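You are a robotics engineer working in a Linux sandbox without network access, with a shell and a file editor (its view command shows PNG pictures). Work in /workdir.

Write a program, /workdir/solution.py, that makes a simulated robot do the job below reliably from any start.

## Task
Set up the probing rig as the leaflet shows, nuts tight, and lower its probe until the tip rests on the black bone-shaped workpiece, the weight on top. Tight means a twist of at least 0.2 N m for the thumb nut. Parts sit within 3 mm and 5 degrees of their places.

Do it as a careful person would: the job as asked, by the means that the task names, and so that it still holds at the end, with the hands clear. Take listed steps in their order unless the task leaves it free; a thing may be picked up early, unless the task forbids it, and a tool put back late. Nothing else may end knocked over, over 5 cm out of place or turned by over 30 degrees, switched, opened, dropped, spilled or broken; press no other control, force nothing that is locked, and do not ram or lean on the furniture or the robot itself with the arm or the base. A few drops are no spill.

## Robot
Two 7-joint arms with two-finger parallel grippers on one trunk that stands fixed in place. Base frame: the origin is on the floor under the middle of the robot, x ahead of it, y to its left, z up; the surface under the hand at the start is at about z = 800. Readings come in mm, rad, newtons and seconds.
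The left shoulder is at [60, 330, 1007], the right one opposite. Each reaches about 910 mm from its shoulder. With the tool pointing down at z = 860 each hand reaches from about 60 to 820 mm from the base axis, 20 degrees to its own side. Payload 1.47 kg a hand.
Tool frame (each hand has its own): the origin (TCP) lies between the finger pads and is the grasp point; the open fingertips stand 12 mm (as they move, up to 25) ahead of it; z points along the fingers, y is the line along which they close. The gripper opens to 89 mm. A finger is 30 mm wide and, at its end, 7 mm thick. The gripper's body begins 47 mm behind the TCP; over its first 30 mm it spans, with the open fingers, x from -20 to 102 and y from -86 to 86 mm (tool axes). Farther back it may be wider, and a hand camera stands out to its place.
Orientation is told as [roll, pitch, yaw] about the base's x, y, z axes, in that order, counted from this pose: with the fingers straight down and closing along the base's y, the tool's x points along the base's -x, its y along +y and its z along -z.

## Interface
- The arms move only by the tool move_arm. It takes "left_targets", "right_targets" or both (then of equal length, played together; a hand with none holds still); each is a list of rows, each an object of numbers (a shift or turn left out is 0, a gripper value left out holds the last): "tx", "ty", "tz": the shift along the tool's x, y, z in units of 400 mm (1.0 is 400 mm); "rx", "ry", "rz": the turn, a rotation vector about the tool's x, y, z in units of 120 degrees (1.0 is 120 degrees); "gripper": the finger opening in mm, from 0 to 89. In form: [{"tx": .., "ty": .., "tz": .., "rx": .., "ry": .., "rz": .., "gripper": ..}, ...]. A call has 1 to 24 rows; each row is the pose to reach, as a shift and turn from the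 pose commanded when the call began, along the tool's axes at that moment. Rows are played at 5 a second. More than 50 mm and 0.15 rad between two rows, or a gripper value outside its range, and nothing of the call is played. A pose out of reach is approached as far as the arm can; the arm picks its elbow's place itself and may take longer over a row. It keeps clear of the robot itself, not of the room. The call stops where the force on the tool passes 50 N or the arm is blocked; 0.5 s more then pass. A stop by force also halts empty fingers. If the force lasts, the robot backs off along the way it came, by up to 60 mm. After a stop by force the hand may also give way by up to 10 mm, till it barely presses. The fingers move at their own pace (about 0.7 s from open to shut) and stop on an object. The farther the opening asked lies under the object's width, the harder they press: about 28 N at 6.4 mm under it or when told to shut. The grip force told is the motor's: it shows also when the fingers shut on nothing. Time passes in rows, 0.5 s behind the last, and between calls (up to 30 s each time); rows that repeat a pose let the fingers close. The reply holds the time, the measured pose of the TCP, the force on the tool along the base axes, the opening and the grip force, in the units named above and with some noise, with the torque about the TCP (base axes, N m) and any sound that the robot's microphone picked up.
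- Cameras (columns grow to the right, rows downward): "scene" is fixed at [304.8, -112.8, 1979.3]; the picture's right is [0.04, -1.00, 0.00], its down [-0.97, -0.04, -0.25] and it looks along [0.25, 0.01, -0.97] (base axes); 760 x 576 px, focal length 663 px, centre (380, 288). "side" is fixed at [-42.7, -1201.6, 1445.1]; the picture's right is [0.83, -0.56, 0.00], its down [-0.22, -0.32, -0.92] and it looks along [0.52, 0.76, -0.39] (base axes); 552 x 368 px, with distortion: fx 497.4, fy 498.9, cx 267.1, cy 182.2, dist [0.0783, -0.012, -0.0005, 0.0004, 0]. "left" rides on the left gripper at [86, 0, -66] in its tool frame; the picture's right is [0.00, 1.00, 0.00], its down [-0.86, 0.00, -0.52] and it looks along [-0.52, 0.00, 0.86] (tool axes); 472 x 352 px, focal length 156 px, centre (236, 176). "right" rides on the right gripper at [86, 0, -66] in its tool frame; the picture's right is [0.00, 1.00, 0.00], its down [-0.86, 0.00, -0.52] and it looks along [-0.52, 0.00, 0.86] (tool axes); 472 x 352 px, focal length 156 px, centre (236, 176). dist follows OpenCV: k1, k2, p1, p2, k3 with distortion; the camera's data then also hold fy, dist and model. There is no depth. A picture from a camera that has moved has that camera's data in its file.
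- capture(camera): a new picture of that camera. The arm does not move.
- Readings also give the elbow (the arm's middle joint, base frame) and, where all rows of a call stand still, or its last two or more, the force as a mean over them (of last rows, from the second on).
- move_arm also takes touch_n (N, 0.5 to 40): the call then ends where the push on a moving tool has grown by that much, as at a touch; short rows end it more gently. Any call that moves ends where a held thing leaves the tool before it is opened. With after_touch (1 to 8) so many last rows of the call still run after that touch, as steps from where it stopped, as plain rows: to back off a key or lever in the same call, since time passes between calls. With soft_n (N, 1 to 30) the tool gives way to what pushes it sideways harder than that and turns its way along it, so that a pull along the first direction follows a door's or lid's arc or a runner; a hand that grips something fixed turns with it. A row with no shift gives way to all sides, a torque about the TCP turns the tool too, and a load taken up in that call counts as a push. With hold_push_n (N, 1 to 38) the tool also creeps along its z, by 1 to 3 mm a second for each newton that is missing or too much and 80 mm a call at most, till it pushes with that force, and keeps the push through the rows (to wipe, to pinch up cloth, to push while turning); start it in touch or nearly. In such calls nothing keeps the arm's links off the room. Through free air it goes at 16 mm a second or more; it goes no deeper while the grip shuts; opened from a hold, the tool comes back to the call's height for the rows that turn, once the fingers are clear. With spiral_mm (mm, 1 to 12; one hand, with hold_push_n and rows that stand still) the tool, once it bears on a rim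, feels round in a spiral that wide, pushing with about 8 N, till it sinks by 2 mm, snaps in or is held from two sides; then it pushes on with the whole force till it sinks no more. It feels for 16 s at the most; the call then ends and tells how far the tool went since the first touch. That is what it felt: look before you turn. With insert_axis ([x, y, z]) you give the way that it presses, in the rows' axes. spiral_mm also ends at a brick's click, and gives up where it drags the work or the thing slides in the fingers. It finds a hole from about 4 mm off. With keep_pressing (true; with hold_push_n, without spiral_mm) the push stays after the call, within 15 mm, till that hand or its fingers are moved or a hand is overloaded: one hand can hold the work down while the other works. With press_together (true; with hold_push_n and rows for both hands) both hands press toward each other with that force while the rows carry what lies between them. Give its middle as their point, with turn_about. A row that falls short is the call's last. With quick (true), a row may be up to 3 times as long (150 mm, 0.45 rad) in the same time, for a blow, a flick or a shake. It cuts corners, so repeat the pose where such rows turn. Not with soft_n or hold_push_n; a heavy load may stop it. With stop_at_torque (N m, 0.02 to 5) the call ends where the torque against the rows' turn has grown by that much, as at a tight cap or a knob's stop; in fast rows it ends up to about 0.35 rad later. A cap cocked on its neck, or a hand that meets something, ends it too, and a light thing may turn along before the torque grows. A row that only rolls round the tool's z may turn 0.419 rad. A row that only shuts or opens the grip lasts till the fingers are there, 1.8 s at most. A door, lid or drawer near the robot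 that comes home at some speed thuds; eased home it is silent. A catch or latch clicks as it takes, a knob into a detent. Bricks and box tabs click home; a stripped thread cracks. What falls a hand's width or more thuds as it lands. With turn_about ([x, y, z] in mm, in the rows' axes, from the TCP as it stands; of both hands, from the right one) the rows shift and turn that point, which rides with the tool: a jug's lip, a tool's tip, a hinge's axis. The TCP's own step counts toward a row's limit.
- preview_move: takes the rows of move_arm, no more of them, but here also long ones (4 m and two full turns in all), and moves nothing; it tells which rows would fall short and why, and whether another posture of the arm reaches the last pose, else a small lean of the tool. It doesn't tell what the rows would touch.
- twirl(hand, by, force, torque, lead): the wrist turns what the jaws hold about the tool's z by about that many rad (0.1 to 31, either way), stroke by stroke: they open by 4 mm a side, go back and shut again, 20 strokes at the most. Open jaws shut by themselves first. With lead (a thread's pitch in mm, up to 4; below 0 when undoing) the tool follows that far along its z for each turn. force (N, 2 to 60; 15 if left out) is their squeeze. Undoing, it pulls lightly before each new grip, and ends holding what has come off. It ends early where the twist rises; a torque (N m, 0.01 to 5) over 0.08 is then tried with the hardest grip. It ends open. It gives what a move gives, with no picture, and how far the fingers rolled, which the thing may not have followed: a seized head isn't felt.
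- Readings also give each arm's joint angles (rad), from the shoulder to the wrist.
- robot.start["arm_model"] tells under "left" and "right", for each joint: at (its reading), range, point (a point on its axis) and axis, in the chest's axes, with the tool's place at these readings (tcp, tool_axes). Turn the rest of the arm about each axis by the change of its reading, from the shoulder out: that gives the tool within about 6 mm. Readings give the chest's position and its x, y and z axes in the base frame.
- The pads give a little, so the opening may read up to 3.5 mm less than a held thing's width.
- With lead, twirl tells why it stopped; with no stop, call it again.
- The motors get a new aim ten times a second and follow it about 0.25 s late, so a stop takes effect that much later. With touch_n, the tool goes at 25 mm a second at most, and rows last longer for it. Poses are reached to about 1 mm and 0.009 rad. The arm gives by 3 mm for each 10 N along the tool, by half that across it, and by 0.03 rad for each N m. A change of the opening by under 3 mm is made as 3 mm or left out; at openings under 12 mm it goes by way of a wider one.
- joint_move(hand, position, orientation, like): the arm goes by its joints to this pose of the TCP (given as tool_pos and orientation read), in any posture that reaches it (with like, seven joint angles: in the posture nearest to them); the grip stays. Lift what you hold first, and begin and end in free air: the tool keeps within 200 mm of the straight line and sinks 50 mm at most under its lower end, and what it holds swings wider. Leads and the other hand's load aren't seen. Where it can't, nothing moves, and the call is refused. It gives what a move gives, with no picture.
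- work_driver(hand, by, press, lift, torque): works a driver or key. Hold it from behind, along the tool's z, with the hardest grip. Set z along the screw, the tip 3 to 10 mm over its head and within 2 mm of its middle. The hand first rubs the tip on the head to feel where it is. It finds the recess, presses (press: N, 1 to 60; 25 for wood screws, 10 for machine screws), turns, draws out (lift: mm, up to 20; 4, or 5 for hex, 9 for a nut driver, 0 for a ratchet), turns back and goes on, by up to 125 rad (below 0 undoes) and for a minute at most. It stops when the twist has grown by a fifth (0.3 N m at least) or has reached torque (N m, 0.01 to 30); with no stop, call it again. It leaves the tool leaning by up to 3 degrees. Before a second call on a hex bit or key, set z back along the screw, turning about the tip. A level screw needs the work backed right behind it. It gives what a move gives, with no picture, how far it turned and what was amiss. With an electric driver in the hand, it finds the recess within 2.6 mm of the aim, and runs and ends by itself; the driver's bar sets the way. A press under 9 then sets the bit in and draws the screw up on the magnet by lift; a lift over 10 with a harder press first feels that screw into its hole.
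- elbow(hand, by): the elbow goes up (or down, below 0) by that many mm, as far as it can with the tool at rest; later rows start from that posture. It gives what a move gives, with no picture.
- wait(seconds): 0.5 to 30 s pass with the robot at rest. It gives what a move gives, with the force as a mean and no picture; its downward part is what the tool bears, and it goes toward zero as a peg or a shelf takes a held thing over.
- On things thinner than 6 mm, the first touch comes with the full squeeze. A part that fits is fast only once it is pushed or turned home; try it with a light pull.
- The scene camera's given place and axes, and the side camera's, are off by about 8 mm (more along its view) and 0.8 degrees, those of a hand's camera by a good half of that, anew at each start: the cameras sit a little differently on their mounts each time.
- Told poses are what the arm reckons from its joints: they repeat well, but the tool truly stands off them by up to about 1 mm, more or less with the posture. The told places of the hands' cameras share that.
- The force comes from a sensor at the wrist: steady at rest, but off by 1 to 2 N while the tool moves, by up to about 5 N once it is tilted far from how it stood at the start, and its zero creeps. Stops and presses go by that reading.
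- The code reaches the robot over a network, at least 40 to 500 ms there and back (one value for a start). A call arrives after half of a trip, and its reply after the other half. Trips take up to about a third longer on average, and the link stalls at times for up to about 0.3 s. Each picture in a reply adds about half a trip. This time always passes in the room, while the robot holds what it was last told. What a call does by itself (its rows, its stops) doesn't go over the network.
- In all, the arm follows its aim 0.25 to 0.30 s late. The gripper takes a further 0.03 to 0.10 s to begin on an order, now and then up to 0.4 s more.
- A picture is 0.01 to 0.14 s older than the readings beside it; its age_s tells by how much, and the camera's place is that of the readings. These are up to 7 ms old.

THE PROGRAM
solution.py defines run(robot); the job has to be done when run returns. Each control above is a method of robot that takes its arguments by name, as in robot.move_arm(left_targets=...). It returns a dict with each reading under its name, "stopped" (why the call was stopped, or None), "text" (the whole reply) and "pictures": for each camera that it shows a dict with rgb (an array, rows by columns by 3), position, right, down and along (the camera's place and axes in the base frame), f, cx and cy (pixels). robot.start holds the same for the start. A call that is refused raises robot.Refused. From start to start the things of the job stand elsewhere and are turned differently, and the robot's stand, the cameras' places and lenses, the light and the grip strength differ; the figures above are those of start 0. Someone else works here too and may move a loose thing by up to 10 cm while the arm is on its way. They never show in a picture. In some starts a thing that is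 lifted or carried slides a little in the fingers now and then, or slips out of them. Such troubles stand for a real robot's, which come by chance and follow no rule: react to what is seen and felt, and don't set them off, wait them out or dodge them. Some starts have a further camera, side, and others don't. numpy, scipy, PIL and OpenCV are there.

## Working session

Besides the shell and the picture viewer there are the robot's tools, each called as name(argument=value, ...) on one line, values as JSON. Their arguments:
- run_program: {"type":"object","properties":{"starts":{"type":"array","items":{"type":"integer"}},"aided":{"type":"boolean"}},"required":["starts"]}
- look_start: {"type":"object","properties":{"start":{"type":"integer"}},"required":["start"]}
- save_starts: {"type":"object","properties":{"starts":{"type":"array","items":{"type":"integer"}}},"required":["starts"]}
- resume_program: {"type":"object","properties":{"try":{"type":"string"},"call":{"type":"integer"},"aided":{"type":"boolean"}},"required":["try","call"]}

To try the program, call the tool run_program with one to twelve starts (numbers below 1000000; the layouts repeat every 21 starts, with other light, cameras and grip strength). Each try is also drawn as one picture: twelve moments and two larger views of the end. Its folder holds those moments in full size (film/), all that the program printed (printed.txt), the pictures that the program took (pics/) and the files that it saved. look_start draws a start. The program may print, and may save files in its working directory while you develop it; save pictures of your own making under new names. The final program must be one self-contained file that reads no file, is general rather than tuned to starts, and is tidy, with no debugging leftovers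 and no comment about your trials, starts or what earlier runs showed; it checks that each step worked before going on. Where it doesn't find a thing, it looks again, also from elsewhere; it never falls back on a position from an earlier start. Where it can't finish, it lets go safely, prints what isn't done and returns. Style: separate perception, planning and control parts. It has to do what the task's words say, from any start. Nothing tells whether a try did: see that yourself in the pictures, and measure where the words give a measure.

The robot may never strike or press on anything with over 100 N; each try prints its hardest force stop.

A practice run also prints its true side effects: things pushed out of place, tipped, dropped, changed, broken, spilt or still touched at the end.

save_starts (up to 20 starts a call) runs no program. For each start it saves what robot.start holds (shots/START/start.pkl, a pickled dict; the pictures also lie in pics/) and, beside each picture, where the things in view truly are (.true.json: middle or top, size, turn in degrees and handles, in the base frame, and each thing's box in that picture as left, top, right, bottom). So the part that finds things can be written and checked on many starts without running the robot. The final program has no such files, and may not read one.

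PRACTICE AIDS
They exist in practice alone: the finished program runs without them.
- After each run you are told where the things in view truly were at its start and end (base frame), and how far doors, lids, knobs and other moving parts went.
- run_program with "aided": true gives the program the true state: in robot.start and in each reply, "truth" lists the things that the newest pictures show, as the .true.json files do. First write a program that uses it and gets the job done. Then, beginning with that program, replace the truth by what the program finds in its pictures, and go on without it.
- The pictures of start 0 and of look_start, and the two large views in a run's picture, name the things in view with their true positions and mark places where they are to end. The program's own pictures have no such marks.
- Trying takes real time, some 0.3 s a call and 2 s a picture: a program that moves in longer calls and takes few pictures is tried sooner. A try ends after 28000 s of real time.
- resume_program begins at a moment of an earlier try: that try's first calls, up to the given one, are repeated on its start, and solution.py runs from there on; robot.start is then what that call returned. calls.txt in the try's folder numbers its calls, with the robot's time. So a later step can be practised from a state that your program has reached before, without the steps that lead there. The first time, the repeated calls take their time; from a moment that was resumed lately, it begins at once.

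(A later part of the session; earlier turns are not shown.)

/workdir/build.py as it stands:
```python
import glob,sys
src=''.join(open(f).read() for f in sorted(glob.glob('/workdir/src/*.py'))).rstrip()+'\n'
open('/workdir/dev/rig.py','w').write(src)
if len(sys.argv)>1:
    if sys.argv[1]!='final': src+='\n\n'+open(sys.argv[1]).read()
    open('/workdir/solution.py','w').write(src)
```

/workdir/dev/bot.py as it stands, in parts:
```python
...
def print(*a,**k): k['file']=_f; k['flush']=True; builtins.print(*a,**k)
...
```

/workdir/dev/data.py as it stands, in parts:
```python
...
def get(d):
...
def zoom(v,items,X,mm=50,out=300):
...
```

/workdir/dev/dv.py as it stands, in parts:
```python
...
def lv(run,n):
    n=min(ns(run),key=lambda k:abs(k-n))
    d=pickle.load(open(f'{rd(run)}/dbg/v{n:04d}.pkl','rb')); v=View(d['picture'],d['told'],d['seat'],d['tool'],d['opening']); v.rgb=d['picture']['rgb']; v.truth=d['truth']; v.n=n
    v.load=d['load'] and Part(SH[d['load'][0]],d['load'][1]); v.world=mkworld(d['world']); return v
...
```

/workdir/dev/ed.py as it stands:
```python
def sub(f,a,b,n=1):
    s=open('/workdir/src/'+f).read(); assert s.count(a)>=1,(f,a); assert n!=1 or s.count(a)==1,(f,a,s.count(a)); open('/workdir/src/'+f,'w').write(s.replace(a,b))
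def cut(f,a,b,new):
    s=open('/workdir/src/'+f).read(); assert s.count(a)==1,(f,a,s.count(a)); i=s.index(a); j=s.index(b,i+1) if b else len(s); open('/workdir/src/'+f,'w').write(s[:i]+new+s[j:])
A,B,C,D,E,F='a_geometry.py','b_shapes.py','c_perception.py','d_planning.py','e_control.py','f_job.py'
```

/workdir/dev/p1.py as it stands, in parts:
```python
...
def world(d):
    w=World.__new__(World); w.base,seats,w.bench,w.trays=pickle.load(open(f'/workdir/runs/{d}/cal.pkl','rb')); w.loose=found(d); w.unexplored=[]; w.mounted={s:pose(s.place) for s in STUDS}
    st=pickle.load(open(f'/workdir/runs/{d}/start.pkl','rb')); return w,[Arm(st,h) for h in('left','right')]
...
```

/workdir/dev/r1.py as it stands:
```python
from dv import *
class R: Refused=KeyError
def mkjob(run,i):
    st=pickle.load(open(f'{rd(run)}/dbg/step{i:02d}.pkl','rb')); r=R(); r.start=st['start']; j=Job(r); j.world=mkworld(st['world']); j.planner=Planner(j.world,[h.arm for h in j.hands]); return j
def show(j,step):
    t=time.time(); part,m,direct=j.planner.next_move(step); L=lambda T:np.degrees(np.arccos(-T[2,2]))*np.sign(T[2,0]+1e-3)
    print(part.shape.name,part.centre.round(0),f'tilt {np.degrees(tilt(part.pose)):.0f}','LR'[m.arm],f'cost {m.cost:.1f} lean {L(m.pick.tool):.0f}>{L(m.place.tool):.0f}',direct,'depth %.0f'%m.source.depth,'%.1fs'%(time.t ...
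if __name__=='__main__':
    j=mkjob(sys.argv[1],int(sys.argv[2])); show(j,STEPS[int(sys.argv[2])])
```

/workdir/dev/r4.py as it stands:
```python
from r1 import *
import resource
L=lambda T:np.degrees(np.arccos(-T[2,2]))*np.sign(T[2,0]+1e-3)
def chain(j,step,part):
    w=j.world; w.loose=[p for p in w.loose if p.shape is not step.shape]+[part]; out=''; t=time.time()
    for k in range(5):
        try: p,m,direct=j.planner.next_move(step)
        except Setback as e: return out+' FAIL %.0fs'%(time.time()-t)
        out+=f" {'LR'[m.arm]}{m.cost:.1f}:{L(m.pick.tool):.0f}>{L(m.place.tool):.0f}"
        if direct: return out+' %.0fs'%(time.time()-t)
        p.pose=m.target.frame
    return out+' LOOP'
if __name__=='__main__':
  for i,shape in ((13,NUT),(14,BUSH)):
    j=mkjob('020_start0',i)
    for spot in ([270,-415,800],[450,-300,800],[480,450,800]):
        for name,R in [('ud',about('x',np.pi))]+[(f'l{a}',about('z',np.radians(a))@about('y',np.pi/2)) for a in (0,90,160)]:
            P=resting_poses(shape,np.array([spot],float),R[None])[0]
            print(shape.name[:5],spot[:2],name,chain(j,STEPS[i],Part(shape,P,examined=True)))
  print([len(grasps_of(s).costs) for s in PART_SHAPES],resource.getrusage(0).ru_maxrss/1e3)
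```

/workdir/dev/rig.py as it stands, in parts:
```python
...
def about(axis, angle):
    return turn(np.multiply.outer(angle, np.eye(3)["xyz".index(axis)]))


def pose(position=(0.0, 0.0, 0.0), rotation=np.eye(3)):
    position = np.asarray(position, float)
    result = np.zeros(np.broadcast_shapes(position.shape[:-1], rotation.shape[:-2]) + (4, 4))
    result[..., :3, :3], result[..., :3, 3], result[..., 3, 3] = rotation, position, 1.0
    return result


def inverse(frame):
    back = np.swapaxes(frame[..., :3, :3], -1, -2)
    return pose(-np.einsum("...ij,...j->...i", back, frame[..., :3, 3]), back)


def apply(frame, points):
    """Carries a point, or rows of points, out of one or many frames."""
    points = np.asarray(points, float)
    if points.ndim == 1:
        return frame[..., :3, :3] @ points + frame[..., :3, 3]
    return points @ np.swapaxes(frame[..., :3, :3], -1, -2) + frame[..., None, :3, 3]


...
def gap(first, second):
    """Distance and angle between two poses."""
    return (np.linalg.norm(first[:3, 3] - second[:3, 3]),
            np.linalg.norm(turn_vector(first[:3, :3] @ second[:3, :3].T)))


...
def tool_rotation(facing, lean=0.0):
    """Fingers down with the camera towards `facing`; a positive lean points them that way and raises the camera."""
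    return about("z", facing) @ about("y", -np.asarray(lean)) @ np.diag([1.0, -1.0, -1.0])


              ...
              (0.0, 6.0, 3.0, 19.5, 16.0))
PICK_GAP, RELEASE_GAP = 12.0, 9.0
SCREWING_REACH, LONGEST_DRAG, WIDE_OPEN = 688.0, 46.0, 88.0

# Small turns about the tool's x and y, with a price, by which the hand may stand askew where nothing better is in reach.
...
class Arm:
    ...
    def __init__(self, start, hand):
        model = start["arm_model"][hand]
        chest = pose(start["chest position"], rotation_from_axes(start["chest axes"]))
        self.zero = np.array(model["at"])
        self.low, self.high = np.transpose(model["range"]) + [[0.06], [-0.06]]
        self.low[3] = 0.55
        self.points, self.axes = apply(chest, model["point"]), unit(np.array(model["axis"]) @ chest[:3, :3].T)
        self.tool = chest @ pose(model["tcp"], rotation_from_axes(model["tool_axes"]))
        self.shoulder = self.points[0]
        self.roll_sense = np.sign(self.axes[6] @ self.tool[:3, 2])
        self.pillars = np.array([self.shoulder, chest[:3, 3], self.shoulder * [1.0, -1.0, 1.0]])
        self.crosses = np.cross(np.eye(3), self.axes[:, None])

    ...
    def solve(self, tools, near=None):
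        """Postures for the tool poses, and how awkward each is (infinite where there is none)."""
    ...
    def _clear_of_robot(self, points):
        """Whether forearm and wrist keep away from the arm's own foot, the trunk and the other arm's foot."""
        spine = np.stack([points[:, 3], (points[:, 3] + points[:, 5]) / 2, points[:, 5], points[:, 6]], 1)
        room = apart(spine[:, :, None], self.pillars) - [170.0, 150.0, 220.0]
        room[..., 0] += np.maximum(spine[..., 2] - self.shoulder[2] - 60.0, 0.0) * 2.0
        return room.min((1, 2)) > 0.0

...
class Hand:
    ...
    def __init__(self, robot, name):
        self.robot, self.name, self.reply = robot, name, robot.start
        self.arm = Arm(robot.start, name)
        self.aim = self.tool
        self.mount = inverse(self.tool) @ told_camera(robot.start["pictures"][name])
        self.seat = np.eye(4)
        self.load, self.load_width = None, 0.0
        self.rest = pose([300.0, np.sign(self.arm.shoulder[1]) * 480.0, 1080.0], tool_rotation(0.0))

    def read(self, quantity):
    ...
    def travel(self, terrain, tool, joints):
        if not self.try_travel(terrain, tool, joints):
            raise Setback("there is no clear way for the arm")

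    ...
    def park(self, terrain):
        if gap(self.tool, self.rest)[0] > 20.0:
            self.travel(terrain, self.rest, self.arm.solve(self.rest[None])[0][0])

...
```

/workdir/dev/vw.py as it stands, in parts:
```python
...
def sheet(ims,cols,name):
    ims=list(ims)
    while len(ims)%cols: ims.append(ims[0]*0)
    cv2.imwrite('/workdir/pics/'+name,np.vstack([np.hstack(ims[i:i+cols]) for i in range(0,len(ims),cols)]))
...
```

```bash
cd /workdir && PYTHONPATH=dev python3 - <<'X'
from ed import *
sub(D,'''        self.pillars = np.array([self.shoulder, chest[:3, 3], self.shoulder * [1.0, -1.0, 1.0]])
''','''        self.rest = pose(RESTING_PLACE * [1.0, np.sign(self.shoulder[1]), 1.0], tool_rotation(0.0))
        self.pillars = np.array([self.shoulder, chest[:3, 3], self.shoulder, self.rest[:3, 3]])
        self.pillars[2:, 1] *= -1.0
''')
sub(D,'''keep away from the arm's own foot, the trunk and the other arm's foot."""''','''keep away from the arm's foot, the trunk, and the other arm's foot and hand."""''')
sub(D,'[170.0, 150.0, 220.0]','[170.0, 150.0, 220.0, 220.0]')
sub(D,'PICK_GAP, RELEASE_GAP = 12.0, 9.0\n','PICK_GAP, RELEASE_GAP = 12.0, 9.0\nRESTING_PLACE = np.array([300.0, 480.0, 1080.0])\n')
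sub(E,'''        self.rest = pose([300.0, np.sign(self.arm.shoulder[1]) * 480.0, 1080.0], tool_rotation(0.0))
''','')
sub(E,'''        if gap(self.tool, self.rest)[0] > 20.0:
            self.travel(terrain, self.rest, self.arm.solve(self.rest[None])[0][0])''','''        if gap(self.tool, self.arm.rest)[0] > 20.0:
            self.travel(terrain, self.arm.rest, self.arm.solve(self.arm.rest[None])[0][0])''')
X
python3 build.py dev/epi.py && cd dev && python3 r4.py | grep "ud\|^\[" | head -3; cd ..; pgrep -af "mem.txt" | head -2
```

```text
thumb [270, -415] ud  R7.5:65>-25 R3.1:-5>85 4s
thumb [450, -300] ud  R7.2:65>-25 L3.1:-10>80 4s
thumb [480, 450] ud  L7.1:65>-25 L3.1:-10>80 4s
```

run_program(starts=[5,6,7,8,9,10,13], aided=true)

```text
start 5: the program ran to its end; ended at 1900 s after 1030 calls; force stops 0; side effects: none; picture: runs/021_start5/film.png
truly, at the start (base frame, mm): probing base middle [536.0, 73.0, 858.0], turned -90.0 degrees; locating dowel middle [463.0, 298.0, 827.0], turned -1.0 degrees; locating dowel middle [458.0, 330.0, 827.0], turned 27.0 degrees; locating dowel middle [516.0, 207.0, 818.0], turned 137.0 degrees; locating dowel middle [444.0, 452.0, 821.0], turned -81.0 degrees; locating dowel middle [515.0, 331.0, 827.0], turned 141.0 degrees; bone-shaped workpiece middle [630.0, 429.0, 819.0], turned -90.0 degrees; bowed workpiece middle [637.0, 278.0, 819.0], turned 110.0 degrees; round workpiece middle [567.0, 432.0, 819.0], turned 70.0 degrees; datum ball middle [476.0, 561.0, 811.0], turned -176.0 degrees; bridge column middle [422.0, -160.0, 811.0], turned -90.0 degrees; bridge column middle [536.0, -313.0, 842.0], turned 77.0 degrees; probe bridge middle [641.0, -280.0, 822.0], turned 81.0 degrees;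 guide bush middle [445.0, -297.0, 813.0], turned -179.0 degrees; plunger probe middle [549.0, -259.0, 827.0], turned 73.0 degrees; probe weight middle [440.0, -373.0, 810.0], turned 58.0 degrees
truly, at the end (base frame, mm): probing base middle [536.0, 73.0, 858.0], turned -90.0 degrees; locating dowel middle [485.0, 165.0, 827.0], turned -31.0 degrees; locating dowel middle [576.0, 33.0, 827.0], turned 144.0 degrees; locating dowel middle [491.0, 41.0, 827.0], turned -99.0 degrees; locating dowel middle [576.0, 113.0, 827.0], turned -156.0 degrees; locating dowel middle [485.0, 105.0, 827.0], turned 111.0 degrees; bone-shaped workpiece middle [576.0, 76.0, 831.0], turned -90.0 degrees; bowed workpiece middle [492.0, 136.0, 831.0], turned -90.0 degrees; round workpiece middle [492.0, 41.0, 831.0], turned 10.0 degrees; datum ball middle [491.0, -25.0, 835.0], turned 140.0 degrees; bridge column middle [575.0, -28.0, 854.0], turned -147.0 degrees; bridge column middle [577.0, 173.0, 854.0], turned 121.0 degrees; probe bridge middle [576.0, 73.0, 896.0], turned -91.0 degrees; guide bush middle [576.0, 73.0, 904.0], turned -149.0 degrees; plunger probe middle [577.0, 74.0, 917.0], turned 163.0 degrees; probe weight middle [580.0, 78.0, 981.0], turned 116.0 degrees
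The rig is set up.

start 6: the program ran to its end; ended at 2190 s after 1462 calls; force stops 0; side effects: none; picture: runs/021_start6/film.png
truly, at the start (base frame, mm): probing base middle [660.0, -35.0, 858.0], turned -90.0 degrees; locating dowel middle [534.0, 186.0, 806.0], turned -96.0 degrees; locating dowel middle [641.0, 239.0, 827.0], turned 158.0 degrees; locating dowel middle [629.0, 274.0, 827.0], turned 46.0 degrees; locating dowel middle [775.0, 256.0, 821.0], turned -122.0 degrees; locating dowel middle [679.0, 217.0, 827.0], turned 35.0 degrees; bone-shaped workpiece middle [745.0, 353.0, 819.0], turned 151.0 degrees; bowed workpiece middle [728.0, 185.0, 819.0], turned -90.0 degrees; round workpiece middle [562.0, 135.0, 819.0], turned 115.0 degrees; datum ball middle [516.0, 384.0, 811.0], turned -87.0 degrees; bridge column middle [638.0, -356.0, 842.0], turned -128.0 degrees; bridge column middle [513.0, -394.0, 811.0], turned 90.0 degrees; probe bridge middle [735.0, -335.0, 822.0], turned -90.0 degrees; guide bush middle [684.0, -184.0, 813.0], turned -73.0 degrees; plunger probe middle [583.0, -298.0, 827.0], turned 138.0 degrees; probe weight middle [594.0, -485.0, 811.0], turned 10.0 degrees
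truly, at the end (base frame, mm): probing base middle [655.0, -32.0, 858.0], turned -87.0 degrees; locating dowel middle [611.0, -66.0, 827.0], turned 175.0 degrees; locating dowel middle [601.0, -3.0, 827.0], turned 145.0 degrees; locating dowel middle [598.0, 57.0, 827.0], turned 64.0 degrees; locating dowel middle [697.0, -70.0, 827.0], turned -164.0 degrees; locating dowel middle [693.0, 10.0, 827.0], turned 83.0 degrees; bone-shaped workpiece middle [695.0, -26.0, 831.0], turned -87.0 degrees; bowed workpiece middle [608.0, 27.0, 831.0], turned -87.0 degrees; round workpiece middle [612.0, -66.0, 831.0], turned 102.0 degrees; datum ball middle [615.0, -132.0, 835.0], turned -158.0 degrees; bridge column middle [689.0, 71.0, 854.0], turned -98.0 degrees; bridge column middle [699.0, -130.0, 854.0], turned -20.0 degrees; probe bridge middle [694.0, -29.0, 896.0], turned 93.0 degrees; guide bush middle [695.0, -29.0, 905.0], turned 170.0 degrees; plunger probe middle [697.0, -29.0, 917.0], turned 83.0 degrees; probe weight middle [369.0, -46.0, 807.0], turned 121.0 degrees
solution.py:2591: RuntimeWarning: invalid value encountered in arccos
  r=_plan(self,step); part,m,direct=r[:3]; L=lambda T:np.degrees(np.arccos(-T[2,2]))*np.sign(T[2,0]+1e-3)
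Giving up: there is no way to take the probe from above
Not done: tightening of a probe, weight

start 7: the program ran to its end; ended at 1167 s after 807 calls; force stops 0; side effects: none; picture: runs/021_start7/film.png
truly, at the start (base frame, mm): probing base middle [624.0, 58.0, 858.0], turned 177.0 degrees; locating dowel middle [734.0, 328.0, 827.0], turned 58.0 degrees; locating dowel middle [664.0, 494.0, 827.0], turned -5.0 degrees; locating dowel middle [598.0, 464.0, 821.0], turned -150.0 degrees; locating dowel middle [670.0, 409.0, 827.0], turned 143.0 degrees; locating dowel middle [606.0, 304.0, 827.0], turned 37.0 degrees; bone-shaped workpiece middle [830.0, 476.0, 817.0], turned 60.0 degrees; bowed workpiece middle [778.0, 285.0, 819.0], turned -90.0 degrees; round workpiece middle [705.0, 270.0, 819.0], turned -90.0 degrees; datum ball middle [638.0, 183.0, 811.0], turned 11.0 degrees; bridge column middle [660.0, -181.0, 842.0], turned 91.0 degrees; bridge column middle [734.0, -321.0, 842.0], turned -96.0 degrees; probe bridge middle [792.0, -303.0, 822.0], turned -90.0 degrees; guide bush middle [697.0, -221.0, 819.0], turned -89.0 degrees; plunger probe middle [711.0, -68.0, 821.0], turned 71.0 degrees; probe weight middle [729.0, -389.0, 811.0], turned 105.0 degrees
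truly, at the end (base frame, mm): probing base middle [610.0, 65.0, 858.0], turned 177.0 degrees; locating dowel middle [705.0, 112.0, 827.0], turned 65.0 degrees; locating dowel middle [581.0, 112.0, 827.0], turned -49.0 degrees; locating dowel middle [648.0, 23.0, 827.0], turned 46.0 degrees; locating dowel middle [645.0, 115.0, 827.0], turned 132.0 degrees; locating dowel middle [568.0, 27.0, 827.0], turned 8.0 degrees; bone-shaped workpiece middle [612.0, 25.0, 831.0], turned 177.0 degrees; bowed workpiece middle [675.0, 106.0, 831.0], turned 177.0 degrees; round workpiece middle [581.0, 112.0, 831.0], turned -105.0 degrees; datum ball middle [515.0, 116.0, 835.0], turned -94.0 degrees; bridge column middle [708.0, 20.0, 854.0], turned 105.0 degrees; bridge column middle [508.0, 31.0, 854.0], turned -52.0 degrees; probe bridge middle [608.0, 25.0, 896.0], turned 177.0 degrees; guide bush middle [697.0, -221.0, 819.0], turned -89.0 degrees; plunger probe middle [711.0, -68.0, 821.0], turned 71.0 degrees; probe weight middle [729.0, -389.0, 811.0], turned 105.0 degrees
Giving up: there is no way to take the thumb nut from above
Not done: tightening of a thumb nut, thumb nut, guide bush, probe, weight

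start 8: the program ran to its end; ended at 1952 s after 1048 calls; force stops 0; side effects: none; picture: runs/021_start8/film.png
truly, at the start (base frame, mm): probing base middle [459.0, -83.0, 858.0], turned -157.0 degrees; locating dowel middle [503.0, 393.0, 821.0], turned -68.0 degrees; locating dowel middle [460.0, 284.0, 827.0], turned 141.0 degrees; locating dowel middle [686.0, 250.0, 806.0], turned 90.0 degrees; locating dowel middle [463.0, 54.0, 806.0], turned 163.0 degrees; locating dowel middle [581.0, 206.0, 827.0], turned -145.0 degrees; bone-shaped workpiece middle [621.0, 325.0, 819.0], turned -24.0 degrees; bowed workpiece middle [625.0, 120.0, 819.0], turned -73.0 degrees; round workpiece middle [555.0, 120.0, 819.0], turned -90.0 degrees; datum ball middle [540.0, 189.0, 834.0], turned 27.0 degrees; bridge column middle [651.0, -579.0, 811.0], turned -180.0 degrees; bridge column middle [576.0, -392.0, 842.0], turned 26.0 degrees; probe bridge middle [635.0, -385.0, 822.0], turned -90.0 degrees; guide bush middle [456.0, -403.0, 818.0], turned -21.0 degrees; plunger probe middle [467.0, -335.0, 827.0], turned 97.0 degrees; probe weight middle [468.0, -488.0, 813.0], turned 135.0 degrees
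truly, at the end (base frame, mm): probing base middle [459.0, -83.0, 858.0], turned -157.0 degrees; locating dowel middle [438.0, -135.0, 827.0], turned -98.0 degrees; locating dowel middle [511.0, -104.0, 827.0], turned 6.0 degrees; locating dowel middle [412.0, -53.0, 827.0], turned -103.0 degrees; locating dowel middle [469.0, -23.0, 827.0], turned 48.0 degrees; locating dowel middle [524.0, 0.0, 827.0], turned -159.0 degrees; bone-shaped workpiece middle [478.0, -118.0, 831.0], turned -156.0 degrees; bowed workpiece middle [499.0, -18.0, 831.0], turned -157.0 degrees; round workpiece middle [412.0, -53.0, 831.0], turned -106.0 degrees; datum ball middle [351.0, -79.0, 835.0], turned 11.0 degrees; bridge column middle [381.0, -158.0, 854.0], turned 127.0 degrees; bridge column middle [566.0, -81.0, 854.0], turned 55.0 degrees; probe bridge middle [475.0, -119.0, 896.0], turned 23.0 degrees; guide bush middle [475.0, -120.0, 904.0], turned 8.0 degrees; plunger probe middle [475.0, -120.0, 917.0], turned -120.0 degrees; probe weight middle [476.0, -122.0, 981.0], turned 178.0 degrees
The rig is set up.

start 9: the program ran to its end; ended at 1931 s after 1262 calls; force stops 0; side effects: none; picture: runs/021_start9/film.png
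truly, at the start (base frame, mm): probing base middle [660.0, 65.0, 858.0], turned -90.0 degrees; locating dowel middle [616.0, 332.0, 827.0], turned -100.0 degrees; locating dowel middle [644.0, 354.0, 827.0], turned -90.0 degrees; locating dowel middle [620.0, 519.0, 821.0], turned 16.0 degrees; locating dowel middle [772.0, 275.0, 821.0], turned 85.0 degrees; locating dowel middle [643.0, 474.0, 827.0], turned -123.0 degrees; bone-shaped workpiece middle [772.0, 456.0, 818.0], turned -92.0 degrees; bowed workpiece middle [728.0, 285.0, 819.0], turned -90.0 degrees; round workpiece middle [641.0, 229.0, 819.0], turned 13.0 degrees; datum ball middle [709.0, 518.0, 828.0], turned 90.0 degrees; bridge column middle [637.0, -235.0, 842.0], turned -2.0 degrees; bridge column middle [681.0, -329.0, 842.0], turned 40.0 degrees; probe bridge middle [731.0, -258.0, 822.0], turned 92.0 degrees; guide bush middle [630.0, -352.0, 818.0], turned -133.0 degrees; plunger probe middle [647.0, -117.0, 832.0], turned -139.0 degrees; probe weight middle [551.0, -384.0, 811.0], turned 152.0 degrees
truly, at the end (base frame, mm): probing base middle [646.0, 58.0, 858.0], turned -97.0 degrees; locating dowel middle [598.0, 32.0, 827.0], turned -125.0 degrees; locating dowel middle [599.0, 96.0, 827.0], turned -127.0 degrees; locating dowel middle [606.0, 156.0, 827.0], turned -37.0 degrees; locating dowel middle [691.0, 93.0, 827.0], turned 3.0 degrees; locating dowel middle [681.0, 14.0, 827.0], turned -25.0 degrees; bone-shaped workpiece middle [687.0, 57.0, 831.0], turned -97.0 degrees; bowed workpiece middle [610.0, 125.0, 831.0], turned -96.0 degrees; round workpiece middle [599.0, 32.0, 831.0], turned 81.0 degrees; datum ball middle [590.0, -33.0, 835.0], turned -49.0 degrees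; bridge column middle [674.0, -46.0, 854.0], turned 14.0 degrees; bridge column middle [698.0, 153.0, 854.0], turned 1.0 degrees; probe bridge middle [686.0, 54.0, 896.0], turned 83.0 degrees; guide bush middle [686.0, 53.0, 904.0], turned -96.0 degrees; plunger probe middle [687.0, 53.0, 917.0], turned 71.0 degrees; probe weight middle [688.0, 51.0, 981.0], turned -52.0 degrees
The rig is set up.

start 10: the program ran to its end; ended at 1662 s after 924 calls; force stops 0; side effects: none; picture: runs/021_start10/film.png
truly, at the start (base frame, mm): probing base middle [578.0, -23.0, 858.0], turned 180.0 degrees; locating dowel middle [724.0, 259.0, 821.0], turned -112.0 degrees; locating dowel middle [531.0, 403.0, 827.0], turned 3.0 degrees; locating dowel middle [508.0, 304.0, 827.0], turned -71.0 degrees; locating dowel middle [506.0, 131.0, 827.0], turned 155.0 degrees; locating dowel middle [484.0, 205.0, 806.0], turned -105.0 degrees; bone-shaped workpiece middle [617.0, 390.0, 819.0], turned -143.0 degrees; bowed workpiece middle [678.0, 185.0, 819.0], turned -90.0 degrees; round workpiece middle [582.0, 187.0, 819.0], turned 158.0 degrees; datum ball middle [597.0, 253.0, 834.0], turned 8.0 degrees; bridge column middle [493.0, -486.0, 836.0], turned 1.0 degrees; bridge column middle [446.0, -251.0, 811.0], turned -92.0 degrees; probe bridge middle [685.0, -335.0, 822.0], turned -90.0 degrees; guide bush middle [586.0, -209.0, 818.0], turned 29.0 degrees; plunger probe middle [598.0, -318.0, 827.0], turned 126.0 degrees; probe weight middle [511.0, -362.0, 813.0], turned -99.0 degrees
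truly, at the end (base frame, mm): probing base middle [578.0, -23.0, 858.0], turned 180.0 degrees; locating dowel middle [670.0, 28.0, 827.0], turned -141.0 degrees; locating dowel middle [538.0, -63.0, 827.0], turned -42.0 degrees; locating dowel middle [618.0, -63.0, 827.0], turned 139.0 degrees; locating dowel middle [611.0, 28.0, 827.0], turned 141.0 degrees; locating dowel middle [547.0, 22.0, 827.0], turned -47.0 degrees; bone-shaped workpiece middle [582.0, -63.0, 831.0], turned 180.0 degrees; bowed workpiece middle [641.0, 20.0, 831.0], turned -180.0 degrees; round workpiece middle [547.0, 22.0, 831.0], turned -172.0 degrees; datum ball middle [480.0, 22.0, 835.0], turned -21.0 degrees; bridge column middle [677.0, -64.0, 854.0], turned 46.0 degrees; bridge column middle [478.0, -63.0, 854.0], turned 90.0 degrees; probe bridge middle [578.0, -63.0, 896.0], turned 0.0 degrees; guide bush middle [579.0, -63.0, 904.0], turned 18.0 degrees; plunger probe middle [580.0, -63.0, 917.0], turned 118.0 degrees; probe weight middle [582.0, -64.0, 981.0], turned -73.0 degrees
solution.py:2591: RuntimeWarning: invalid value encountered in arccos
  r=_plan(self,step); part,m,direct=r[:3]; L=lambda T:np.degrees(np.arccos(-T[2,2]))*np.sign(T[2,0]+1e-3)
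The rig is set up.

start 13: the program ran to its end; ended at 1295 s after 816 calls; force stops 0; side effects: none; picture: runs/021_start13/film.png
truly, at the start (base frame, mm): probing base middle [577.0, 23.0, 858.0], turned 2.0 degrees; locating dowel middle [542.0, 321.0, 821.0], turned 10.0 degrees; locating dowel middle [585.0, 232.0, 827.0], turned -105.0 degrees; locating dowel middle [542.0, 167.0, 821.0], turned 97.0 degrees; locating dowel middle [618.0, 252.0, 827.0], turned 44.0 degrees; locating dowel middle [776.0, 364.0, 821.0], turned -89.0 degrees; bone-shaped workpiece middle [730.0, 379.0, 819.0], turned -90.0 degrees; bowed workpiece middle [728.0, 235.0, 819.0], turned -90.0 degrees; round workpiece middle [660.0, 417.0, 819.0], turned -128.0 degrees; datum ball middle [659.0, 308.0, 834.0], turned 98.0 degrees; bridge column middle [634.0, -165.0, 842.0], turned 105.0 degrees; bridge column middle [687.0, -267.0, 842.0], turned -21.0 degrees; probe bridge middle [735.0, -285.0, 822.0], turned -90.0 degrees; guide bush middle [619.0, -335.0, 818.0], turned 149.0 degrees; plunger probe middle [659.0, -216.0, 879.0], turned -90.0 degrees; probe weight middle [548.0, -367.0, 812.0], turned -162.0 degrees
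truly, at the end (base frame, mm): probing base middle [577.0, 23.0, 858.0], turned 2.0 degrees; locating dowel middle [536.0, 61.0, 827.0], turned -21.0 degrees; locating dowel middle [611.0, -22.0, 827.0], turned -118.0 degrees; locating dowel middle [616.0, 64.0, 827.0], turned -38.0 degrees; locating dowel middle [547.0, -30.0, 827.0], turned 22.0 degrees; locating dowel middle [488.0, -33.0, 827.0], turned -133.0 degrees; bone-shaped workpiece middle [572.0, 62.0, 831.0], turned 2.0 degrees; bowed workpiece middle [518.0, -24.0, 831.0], turned 2.0 degrees; round workpiece middle [612.0, -22.0, 831.0], turned -172.0 degrees; datum ball middle [677.0, -19.0, 835.0], turned 56.0 degrees; bridge column middle [676.0, 66.0, 854.0], turned 107.0 degrees; bridge column middle [476.0, 59.0, 854.0], turned 71.0 degrees; probe bridge middle [576.0, 63.0, 896.0], turned -178.0 degrees; guide bush middle [576.0, 63.0, 904.0], turned -172.0 degrees; plunger probe middle [577.0, 64.0, 917.0], turned -70.0 degrees; probe weight middle [579.0, 66.0, 981.0], turned 0.0 degrees
The rig is set up.
```

```bash
cd /workdir; tail -3 /tmp/mem.txt; python3 lg.py 021 | awk '/#####/ || /!|:|spiral|via|asi/' | cut -c1-420
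```

```text
364
486
381
##### runs/021_start10
 2 dowel@213 [L0.3] spiral@234
 4 dowel@271 [t84 R2.1 -14>70] 290: slid [  6.7 -11.7  -9.2] 2 spiral@293
 8 datum @386 [L0.7] spiral@407
 9 column@417 417: drag 44 None [675, 498] [R1.1 10>10] spiral@438 spiral@442
 12 thumb@516 [R0.9] 593: twist 0.25 606: twist 0.27
 13 thumb@607 607: drag 44 None [672, 495] [R1.0] spiral@629 691: twist 0.26 704: twist 0.26
 15 probe@733 [t92 R8.6 -32>80] 773: sway 3.9 tilt 2.3/2 799: sway 3.3 tilt 4.4/3
 16 weigh@799 [R0.6] 836: sway 6.0 tilt 1.5/3
 15 probe@836 886: sway 3.5 tilt 2.0/3
 16 weigh@886 [R0.6] 923: sway 2.6 tilt 3.2/2
##### runs/021_start13
 3 dowel@214 [L0.2] spiral@235
 8 datum @361 [L1.1 5>5] spiral@382
 11 bridg@454 454: drag 44 None [497, 671] [R0.6 5>5]
 12 thumb@484 [R0.5] 562: twist 0.23 575: twist 0.27
 13 thumb@576 [R2.3 15>15] 658: twist 0.21 671: twist 0.26
 14 guide@672 [R0.5] spiral@695
 15 probe@705 [R0.4 5>5] 744: sway 5.5 tilt 5.7/5 771: sway 2.2 tilt 1.1/2
 16 weigh@771 [t9 R0.8 -7>5] 813: sway 1.9 tilt 4.2/2
##### runs/021_start5
 1 dowel@196 [L0.5] spiral@221
 4 dowel@286 [t50 L3.2 21>70] spiral@309
 8 datum @408 [t92 L5.9 -17>75] !438  the datum ball is not seen in its place
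 11 bridg@520 520: drag 45 None [541, 597] [R3.9 5>5]
 12 thumb@552 [L0.5] 633: twist 0.23 646: twist 0.29
 13 thumb@647 647: drag 45 None [541, 599] [R0.5] 725: twist 0.26 738: twist 0.26
 14 guide@739 [R0.7] spiral@761
 15 probe@771 [t92 R2.9 -17>75] !776  the probe is not where it was [t92 R2.9 -17>75] 844: sway 5.7 tilt 5.9/4 871: sway 4.3 tilt 5.6/4 898: sway 4.3 tilt 5.3/3
 16 weigh@898 [t8 R0.9 12>5] 938: sway 7.9 tilt 8.1/4
 15 probe@938 989: sway 3.8 tilt 4.3/3
 16 weigh@989 [L0.6] 1027: sway 4.4 tilt 4.0/4
##### runs/021_start6
 1 dowel@213 [L0.9 20>20] spiral@235
 4 dowel@301 [t90 R4.1 -20>70] [t90 L3.8 -21>70] !318  the fingers did not get hold of the dowel [t90 L4.1 60>-30] 350: REFUSED joint_move it found no way ther 351: REFUSED joint_move it found no way ther spiral@362
 7 bone-s@429 [L4.0 25>25] !442  the fingers did not get hold of the bone-shaped workpiece [L4.4 -15>-15] !468  the fingers did not get hold of the bone-shaped workpiece [L0.4 nan>0 via] [R1.7 10>10]
 8 datum @537 [t93 L4.4 58>-35 via] [R0.7]
 9 column@591 591: drag 46 [-24.  10.   0.] [693, 669] 617: drag 40 None [681, 671] [R1.4 20>20]
 10 colum@648 648: drag 40 None [681, 670] [t90 R2.6 -25>65]
 11 bridg@679 679: drag 40 None [681, 670] [R1.4 15>15]
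 12 thumb@708 708: drag 40 None [681, 671] [R2.7 15>15] 790: twist 0.27
 13 thumb@791 791: drag 39 None [680, 670] [R0.9] 870: twist 0.24 883: twist 0.25 896: twist 0.27
 15 probe@928 [t91 R2.9 -12>80] [t92 R3.0 -12>80] 978: sway 4.1 tilt 2.9/3 !978  there is no way to take the probe from above 998: sway 4.7 tilt 2.9/3 !998  there is no way to take the probe from above 1018: sway 4.6 tilt 3.0/3
 16 weigh@1018 [t9 R1.2 9>15] 1057: sway 7.8 tilt 7.2/3
 15 probe@1057 !1080  there is no way to take the probe from above 1097: sway 7.8 tilt 7.2/3 !1097  there is no way to take the probe from above 1115: sway 7.8 tilt 7.2/3 !1115  there is no way to take the probe from above 1133: sway 7.8 tilt 7.2/3 !1133  there is no way to take the probe from above 1151: sway 7.8 tilt 7.2/3 !1151  there is no way to take the probe from above 1169: sway 7.8 tilt 7.2/3 !1169  there is
 16 weigh@1205 [R1.5 15>15] !1276  the weight did not go home 1307: sway 4.7 tilt 4.0/5
 15 probe@1307 !1307  there is no way to take the probe from above 1326: sway 4.8 tilt 4.8/5 !1326  there is no way to take the probe from above 1345: sway 4.7 tilt 4.7/5 !1345  there is no way to take the probe from above 1362: sway 4.7 tilt 4.8/5 !1362  there is no way to take the probe from above 1379: sway 4.8 tilt 5.6/5 !1379  there is no way to take the probe from above 1397: sway 4.8 tilt 5.6/5 !1397  there is
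##### runs/021_start7
 6 bowed @332 [L4.2 15>15] spiral@352
 7 bone-s@362 [t7 L3.2 18>25 via] !372  the fingers did not get hold of the bone-shaped workpiece [t7 L4.0 -19>-25 via] [L1.4 5>5]
 9 column@469 469: drag 46 [-50.  24.   0.] [735, 555] 493: drag 40 [-46.  22.   0.] [729, 549] 517: drag 34 [-39.  19.   0.] [723, 543] [R1.3 20>20]
 12 thumb@630 [R2.3 15>15] spiral@651 !661  there is no way to take the thumb nut from above !676  there is no way to take the thumb nut from above !694  there is no way to take the thumb nut from above !710  there is no way to take the thumb nut from above !726  there is no way to take the thumb nut from above !742  there is no way to take the thumb nut from above !758  there is no way to take the thumb nut from abo
##### runs/021_start8
 3 dowel@246 [t90 L8.0 41>20 via] !256  the fingers did not get hold of the dowel [t90 R3.9 -21>70] !281  the dowel is not where it was [t90 L6.6 -25>65 via] [R0.2]
 4 dowel@351 351: sweep [t90 L5.5 50>-40] !536  the dowel is not seen in its place
 8 datum @636 [L0.7] spiral@659
 10 colum@699 699: drag 45 None [563, 364] [t90 R2.6 -10>80] spiral@723
 12 thumb@765 [R0.5] 843: twist 0.26 856: twist 0.27
 13 thumb@857 857: drag 45 None [563, 364] [R0.5] 934: twist 0.28
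 15 probe@962 [t91 R2.4 -26>65] [t90 R2.4 -25>65] 1011: sway 1.3 tilt 0.8/1
 16 weigh@1011 [R0.6] 1047: sway 1.4 tilt 1.4/1
##### runs/021_start9
 2 dowel@244 [L0.2] spiral@268
 3 dowel@278 [L0.2] spiral@299
 7 bone-s@395 [t12 L3.3 17>25] !406  the fingers did not get hold of the bone-shaped workpiece [t11 L4.1 -13>-20] !433  the fingers did not get hold of the bone-shaped workpiece [t11 L3.9 27>30]
 9 column@505 505: drag 45 [-44.   1.   0.] [660, 706] !513  the hand met something on its way !514  the hand met something on its way !515  the hand met something on its way 533: drag 31 None [662, 676] [R1.6 40>40] !548  the column slipped
 10 colum@569 569: drag 31 None [663, 677] [R1.1 10>10]
 11 bridg@600 600: drag 31 None [662, 676] [R1.8 15>15]
 12 thumb@628 628: drag 31 None [662, 676] [t34 L1.6 34>0] 708: twist 0.22 721: twist 0.24 734: twist 0.25
 13 thumb@735 735: drag 30 None [661, 676] [t26 R1.8 26>0] 813: twist 0.25 826: twist 0.26 839: twist 0.27
 15 probe@867 [t100 R4.3 -33>85] !939  the probe did not go home [t90 R2.1 -35>55] 990: slid [ 1.7  0.9 -6.4] 78 !1038  the probe did not go home [t90 R2.2 -35>55] 1088: slid [ 2.4 -1.1 -4.7] 70 1158: sway 0.9 tilt 2.5/1
 16 weigh@1158 [t9 R1.5 12>20] !1163  the weight is not where it was 1179: sway 0.9 tilt 2.5/1 1189: sway 0.9 tilt 2.5/1 [t180 R1.7 20>20] !1202  the weight slipped 1218: sway 0.9 tilt 2.5/1 [R2.0 25>25] 1238: slid [ 0.1  0.  -5.7] 1 1261: sway 2.6 tilt 1.1/1
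```

```bash
cd /workdir && python3 lg.py 021_start7 469 480;  python3 lg.py 021_start9 505 516; python3 lg.py 021_start6 591 602
```

```text
##### runs/021_start7
469 fit _fit_base base p sup 0.80 seen 1189 moved [0.1 0 -0] [0 0 -0] TRUTH [0.6 -0.3] yaw 176.68/177.0
469 fit fit_mounted datum sup 0.69 seen 159 moved [-0.1 0 -0.4] [-4 4 0] TRUTH [0.2 0.4 0.5] tilt 0.4/0
469 === STEP 9 column
469 NOTE drag 46 [-50 24 0] [735, 555]
470 l m 2 at [533.9 126.1 924.4] err [-0.5 0.1 -0.2] [0 0 1] F [-0.1 0.3 0.1] w87.7 
473 l m 1 t8.0 at [695.5 24.8 940.7] err [0.1 -0.1 0.3] [3 2 1] F [-0.3 0.6 0.1] w87.7 
474 l m 11 t8.0 at [695.6 25.1 888] err [0.2 0.2 -0] [4 4 1] F [-0.3 0.5 0.3] w87.7 
475 l m 14 t35.0 at [682.2 30.9 888.6] err [12 -6.1 0.6] [10 11 -1] F [5 -1.9 -1.2] w88.4 STOP touch 
476 l m 1 at [688.1 27.7 888.7] err [-1.3 0.3 0.1] [-10 -7 -0] F [-0.1 0.5 0.2] w87.7 
477 l m 11 t8.0 at [688.1 28.7 940.9] err [-1.3 1.3 -0.1] [-11 -9 -0] F [0 0.3 0.2] w87.7 
##### runs/021_start9
505 fit _fit_base base p sup 0.62 seen 1392 moved [0 -0.1 -0] [0 0 0] TRUTH [0.2 1.4] yaw -89.86/-90.0
505 fit fit_mounted datum sup 0.57 seen 162 moved [-0.2 -1 -0.2] [5 5 -0] TRUTH [0.2 0.2 0.8] tilt 0.4/0
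505 === STEP 9 column
505 NOTE drag 45 [-44 1 0] [660, 706]
507 r m 2 at [299.4 -480 1080] err [-0.6 0 0] [-2 -2 -2] F [-0.3 -0.7 0.1] w88.7 
509 r m 3 t8.0 at [669.2 -33.3 937.6] err [0 -0.3 0.5] [4 -3 0] F [-0.6 -0.8 0.1] w88.7 
510 r m 10 t8.0 at [669 -32.9 888.1] err [-0.2 0.1 0.1] [3 -1 0] F [-0.5 -0.7 0.1] w88.7 
511 r m 22 t35.0 at [635.2 -40.2 891.6] err [10 -7.9 3.6] [5 -5 -12] F [18.3 -4.1 0.8] w89.1 
512 r m 1 at [635.5 -35.4 888.6] err [-7.7 4.9 -3] [-1 4 7] F [3 -2.6 0.6] w88.7 
513 r m 10 t8.0 at [634.6 -32.9 889.4] err [-0.9 2.5 -48.3] [-4 5 7] F [0.7 -0.3 0.2] w88.7 STOP touch 
513 SETBACK the hand met something on its way
514 r m 12 t12.0 at [634.1 -33 890.9] err [-0.5 -0.1 -58.5] [-3 4 2] F [2.2 0.4 -0.8] w88.7 STOP touch 
514 SETBACK the hand met something on its way
515 r m 10 t12.0 at [633.6 -32.6 892.5] err [-0.5 0.4 -46.4] [-2 1 -0] F [1.7 -0.5 -1.7] w88.7 STOP touch 
515 SETBACK the hand met something on its way
516 r m 10 t12.0 at [633.1 -32.3 940.7] err [-0.5 0.3 0.2] [8 -10 0] F [-0.2 -0.6 -0.1] w88.7 
##### runs/021_start6
591 fit _fit_base base p sup 0.79 seen 1679 moved [0.2 0.1 -0] [0 -0 -0] TRUTH [0 0.4] yaw -90.02/-90.0
591 fit fit_mounted datum sup 0.58 seen 175 moved [0.4 0.1 -0.2] [1 0 0] TRUTH [0.4 0.4 0.8] tilt 0.1/0
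591 === STEP 9 column
591 NOTE drag 46 [-24 10 0] [693, 669]
593 l m 2 at [299.7 479.9 1080] err [-0.3 -0.1 0] [-0 2 2] F [0.1 -0.2 0.3] w88.4 
596 l m 3 t8.0 at [669.4 77.5 934.4] err [-0.2 -0.5 -0] [-0 4 1] F [0.1 -0.2 0.4] w88.4 
597 l m 10 t8.0 at [669.3 77.9 887.9] err [-0.3 -0.1 -0.1] [-0 4 1] F [0.5 0 0.8] w88.4 
598 l m 13 t35.0 at [652.2 85.2 889.9] err [6.3 -2.6 1.9] [-6 -8 1] F [18.2 -7.9 -3.3] w89.2 
599 l m 1 at [652.7 85 888] err [-6.9 2.9 -1.9] [5 11 -0] F [0.7 -0.6 0.6] w88.4 
600 l m 10 t8.0 at [653.6 85 935] err [0.9 0 0.6] [0 -4 1] F [0 -0.5 0.4] w88.4 
601 l m 3 t12.0 at [653.3 85 946.3] err [0.6 0 -0.1] [0 -4 1] F [-0.2 -0.6 0.4] w88.4 
```

```bash
cd /workdir && python3 lg.py 021_start10 751 799 | grep -v "_fit_base"; cat dev/exp.py | head -30
```

```text
##### runs/021_start10
751 r m 2 t8.0 at [583.7 -83.7 1020.8] err [-0.4 -0.7 -0.1] [2 -1 -1] F [0.7 0.3 -1.1] w41.5 
752 r m 4 t4.0 at [583.4 -82.6 1012.3] err [-0.7 0.4 -0.6] [0 -2 -1] F [0.5 0.1 -1.4] w41.5 
753 r m 20 t3.0 at [583.7 -83.3 972.1] err [-0.4 -0.3 -1.1] [0 -2 -1] F [0.4 0 -1.2] w41.5 
754 r m 20 t3.0 at [584.1 -82.9 937.8] err [-0 0.1 4.4] [2 -2 -1] F [0.9 0 0.6] w41.5 STOP touch 
755 r m 2 at [584.1 -82.9 937.8] err [0 0 0] [0 -0 0] F [0.7 0.3 0.3] w53.2 
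756 r m 16 t8.0 at [583.8 -83 1017.1] err [-0.3 -0.1 0.5] [0 -1 -1] F [0.5 0.4 0.1] w53.2 
759 r m 7 t12.0 at [584.1 -82.7 1051.4] err [0 0.2 -0.2] [0 -0 0] F [0.6 0.3 0] w53.2 
773 fit fit_mounted probe sup 0.58 seen 2007 moved [0.1 -0.1 -0.6] [-24 17 0] TRUTH [-0.1 1.1 -0] tilt 2.3/2
773 fit fit_mounted probe sup 0.58 seen 2007 moved [0.1 -0.1 -0.6] [-24 17 0] TRUTH [-0.1 1.1 -0] tilt 2.3/2
773 NOTE sway 3.9 tilt 2.3/2
774 r m 2 at [578.8 -133 999.9] err [0.1 -0.1 -0.2] [-0 2 1] F [-0.1 1.5 0.4] w88.0 
778 r m 1 t8.0 at [578.1 -62.3 1009] err [-0.2 -0.4 -0.4] [-3 1 2] F [-0.9 1.2 0] w88.0 
779 r m 9 t8.0 at [578.5 -61.8 967.7] err [0.2 0.1 -0.7] [-3 1 2] F [-0.7 0.8 0.4] w88.0 
780 r m 2 at [578.1 -61.7 968.5] err [-0.2 0.2 0.1] [-0 -4 2] F [1.1 1.6 0] w41.2 
781 r m 2 t8.0 at [578.5 -61.6 969.4] err [0.2 0.3 -2] [-1 -3 2] F [0.1 1.5 -1.5] w41.2 
782 r m 8 t2.0 at [578.7 -61.4 968.4] err [0.4 0.5 5] [-2 -1 2] F [-0.9 0.9 0.2] w41.2 STOP touch 
783 r m 2 at [578.6 -61.4 968.1] err [-0.1 0 -0.3] [0 0 0] F [-0.8 1.1 0.2] w87.6 
784 r m 6 at [578 -61.8 968.5] err [-0.3 0.1 0.1] [5 1 -8] F [-1.2 1.1 -0.2] w87.6 
785 r m 2 at [577.8 -62.7 968.9] err [-0.5 -0.8 0.5] [3 2 -5] F [-0.9 1 0.2] w41.2 
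786 r m 2 t8.0 at [577.8 -62.9 971.7] err [-0.5 -1 0.3] [3 2 -5] F [-0.9 1.1 -1.6] w41.2 
787 r m 8 t2.0 at [578.4 -62.7 966.7] err [0.1 -0.8 3.3] [3 2 -5] F [-0.8 1 -0.1] w41.2 STOP touch 
788 r m 2 at [578.3 -62.7 966.7] err [-0.1 0 0] [0 0 0] F [-0.8 0.9 0.1] w87.6 
789 r m 9 t8.0 at [577.6 -62.6 1007.8] err [-0.8 0.1 0] [0 0 0] F [-0.5 1 0] w87.6 
799 fit fit_mounted probe sup 0.63 seen 1152 moved [0.1 0.3 -1.8] [-13 -21 -0] TRUTH [2.1 0.8 -1.2] tilt 4.4/3
799 NOTE sway 3.3 tilt 4.4/3
799 === STEP 16 weight
799 PLAN weight [511 -362 813] tilt 0 sup 0.69 R cost 0.6 grasp 0.54 lean 0>0 direct [574 -64 973] 0
import pickle
np.set_printoptions(precision=3,suppress=True,linewidth=220)
def run(robot):
    st=pickle.load(open('/workdir/runs/010_start3/dbg/step12.pkl','rb')); start=dict(st['start']); start.update({k:v for k,v in robot.start.items() if k not in('pictures','arm_model')})
    class Rec:
        Refused=robot.Refused
        def __getattr__(s,n): return getattr(robot,n)
    Rec.start=start
    h=Hand(Rec(),'right'); print(h.joints,h.tool[:3,3],h.tool[:3,2])
    C=pose([445.4,39.8,937.0],tool_rotation(heading(h.tool)))
    def rep(tag,r): print(tag,'j7 %.2f'%h.joints[6],'w%.1f'%h.opening,'g%.1f'%h.read('grasp_force'),'F',h.read('contact_force'),'T',h.read('wrist_torque'),h.tool[:3,3].round(1),str(r)[20:90] if r else '', 'HEARD'+h.reply['text'].split('heard')[1][:20] if 'heard' in h.reply['text'] else '')
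    def roll(a,step=.3,**k):
        n=max(1,int(np.ceil(abs(a)/step))); return h.play(h.aim@pose(np.zeros(3),about('z',np.arange(1,n+1)*a/n)),**k)

    def reset(z,j=-2.,w=38):
        h.aim=h.tool; h.line(pose([445.3,39.4,948.],h.aim[:3,:3])); h.grip(w); roll(-h.joints[6]+j,.4); h.line(pose([445.3,39.4,z],h.aim[:3,:3]))
    def mean(tag,n=6,a=.25,**k):
        v=[]
        for i in range(n):
            r=h.play(list(h.aim@pose(np.zeros(3),about('z',np.arange(1,3)*a/2))),**k); v.append((h.read('wrist_torque')[2],h.read('contact_force')[2],h.tool[2,3],h.joints[6]))
            if 'heard' in h.reply['text'] or r: print(h.reply['text'].split('heard')[-1][:30],r)
        v=np.array(v).T; print(tag,'g%.1f w%.1f'%(h.read('grasp_force'),h.opening),v[0].round(2),v[1].round(0)[[0,-1]],v[2].round(1)[[0,-1]],v[3][[0,-1]].round(2))
    def undo():
        reset(930.,0.); h.grip(0); mean('  undo',12,-.012); mean('  redo',6,.05)
    h.line(C)

    for k in range(2): reset(930.); h.grip(0); roll(4.); h.grip(38)
    reset(930.,0.); h.grip(0); roll(-.5); h.grip(38)
    p=38.
    reset(948.,w=0); h.feel(raised(h.aim,-10),5.); h.play([h.aim]*10,hold_push_n=p); rep('push',None)
```

```bash
cd /workdir/dev && cat > r5.py <<'X'
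from dv import *
def probe_truth(v):
    b=[t for t in v.truth if 'base' in t['name']]
    if not b: return ''
    B=pose(b[0]['centre'],about('z',np.radians(b[0]['yaw']))); T={t['name']:t for t in v.truth}
    return ' '.join(f"{n.split()[-1]} {(apply(inverse(B),T[n]['centre'])-[0,40,0]).round(1)} t{T[n].get('tilt')};" for n in ('probe bridge','guide bush','plunger probe','probe weight') if n in T)
if __name__=='__main__':
    run=sys.argv[1]; ims=[]
    for n in map(int,sys.argv[2:]):
        v=lv(run,n); print(v.n,probe_truth(v)); ims.append(zoom(v,[],apply(v.world.base,[0,40,105.]),85,500))
    sheet(ims,min(len(ims),3),'a.png')
X
python3 r5.py 021_start10 792 795 798
```

```text
793 bridge [ 0.  0. 38.] t0; bush [ 0.  0. 46.] t3; probe [ 1.  0. 59.] t3; weight [ 67. 299. -45.] t0;
796 bridge [ 0.  0. 38.] t0; bush [ 0.  0. 46.] t3; probe [ 1.  0. 59.] t3; weight [ 67. 299. -45.] t0;
799 bridge [ 0.  0. 38.] t0; bush [ 0.  0. 46.] t3; probe [ 1.  0. 59.] t3; weight [ 67. 299. -45.] t0;
```

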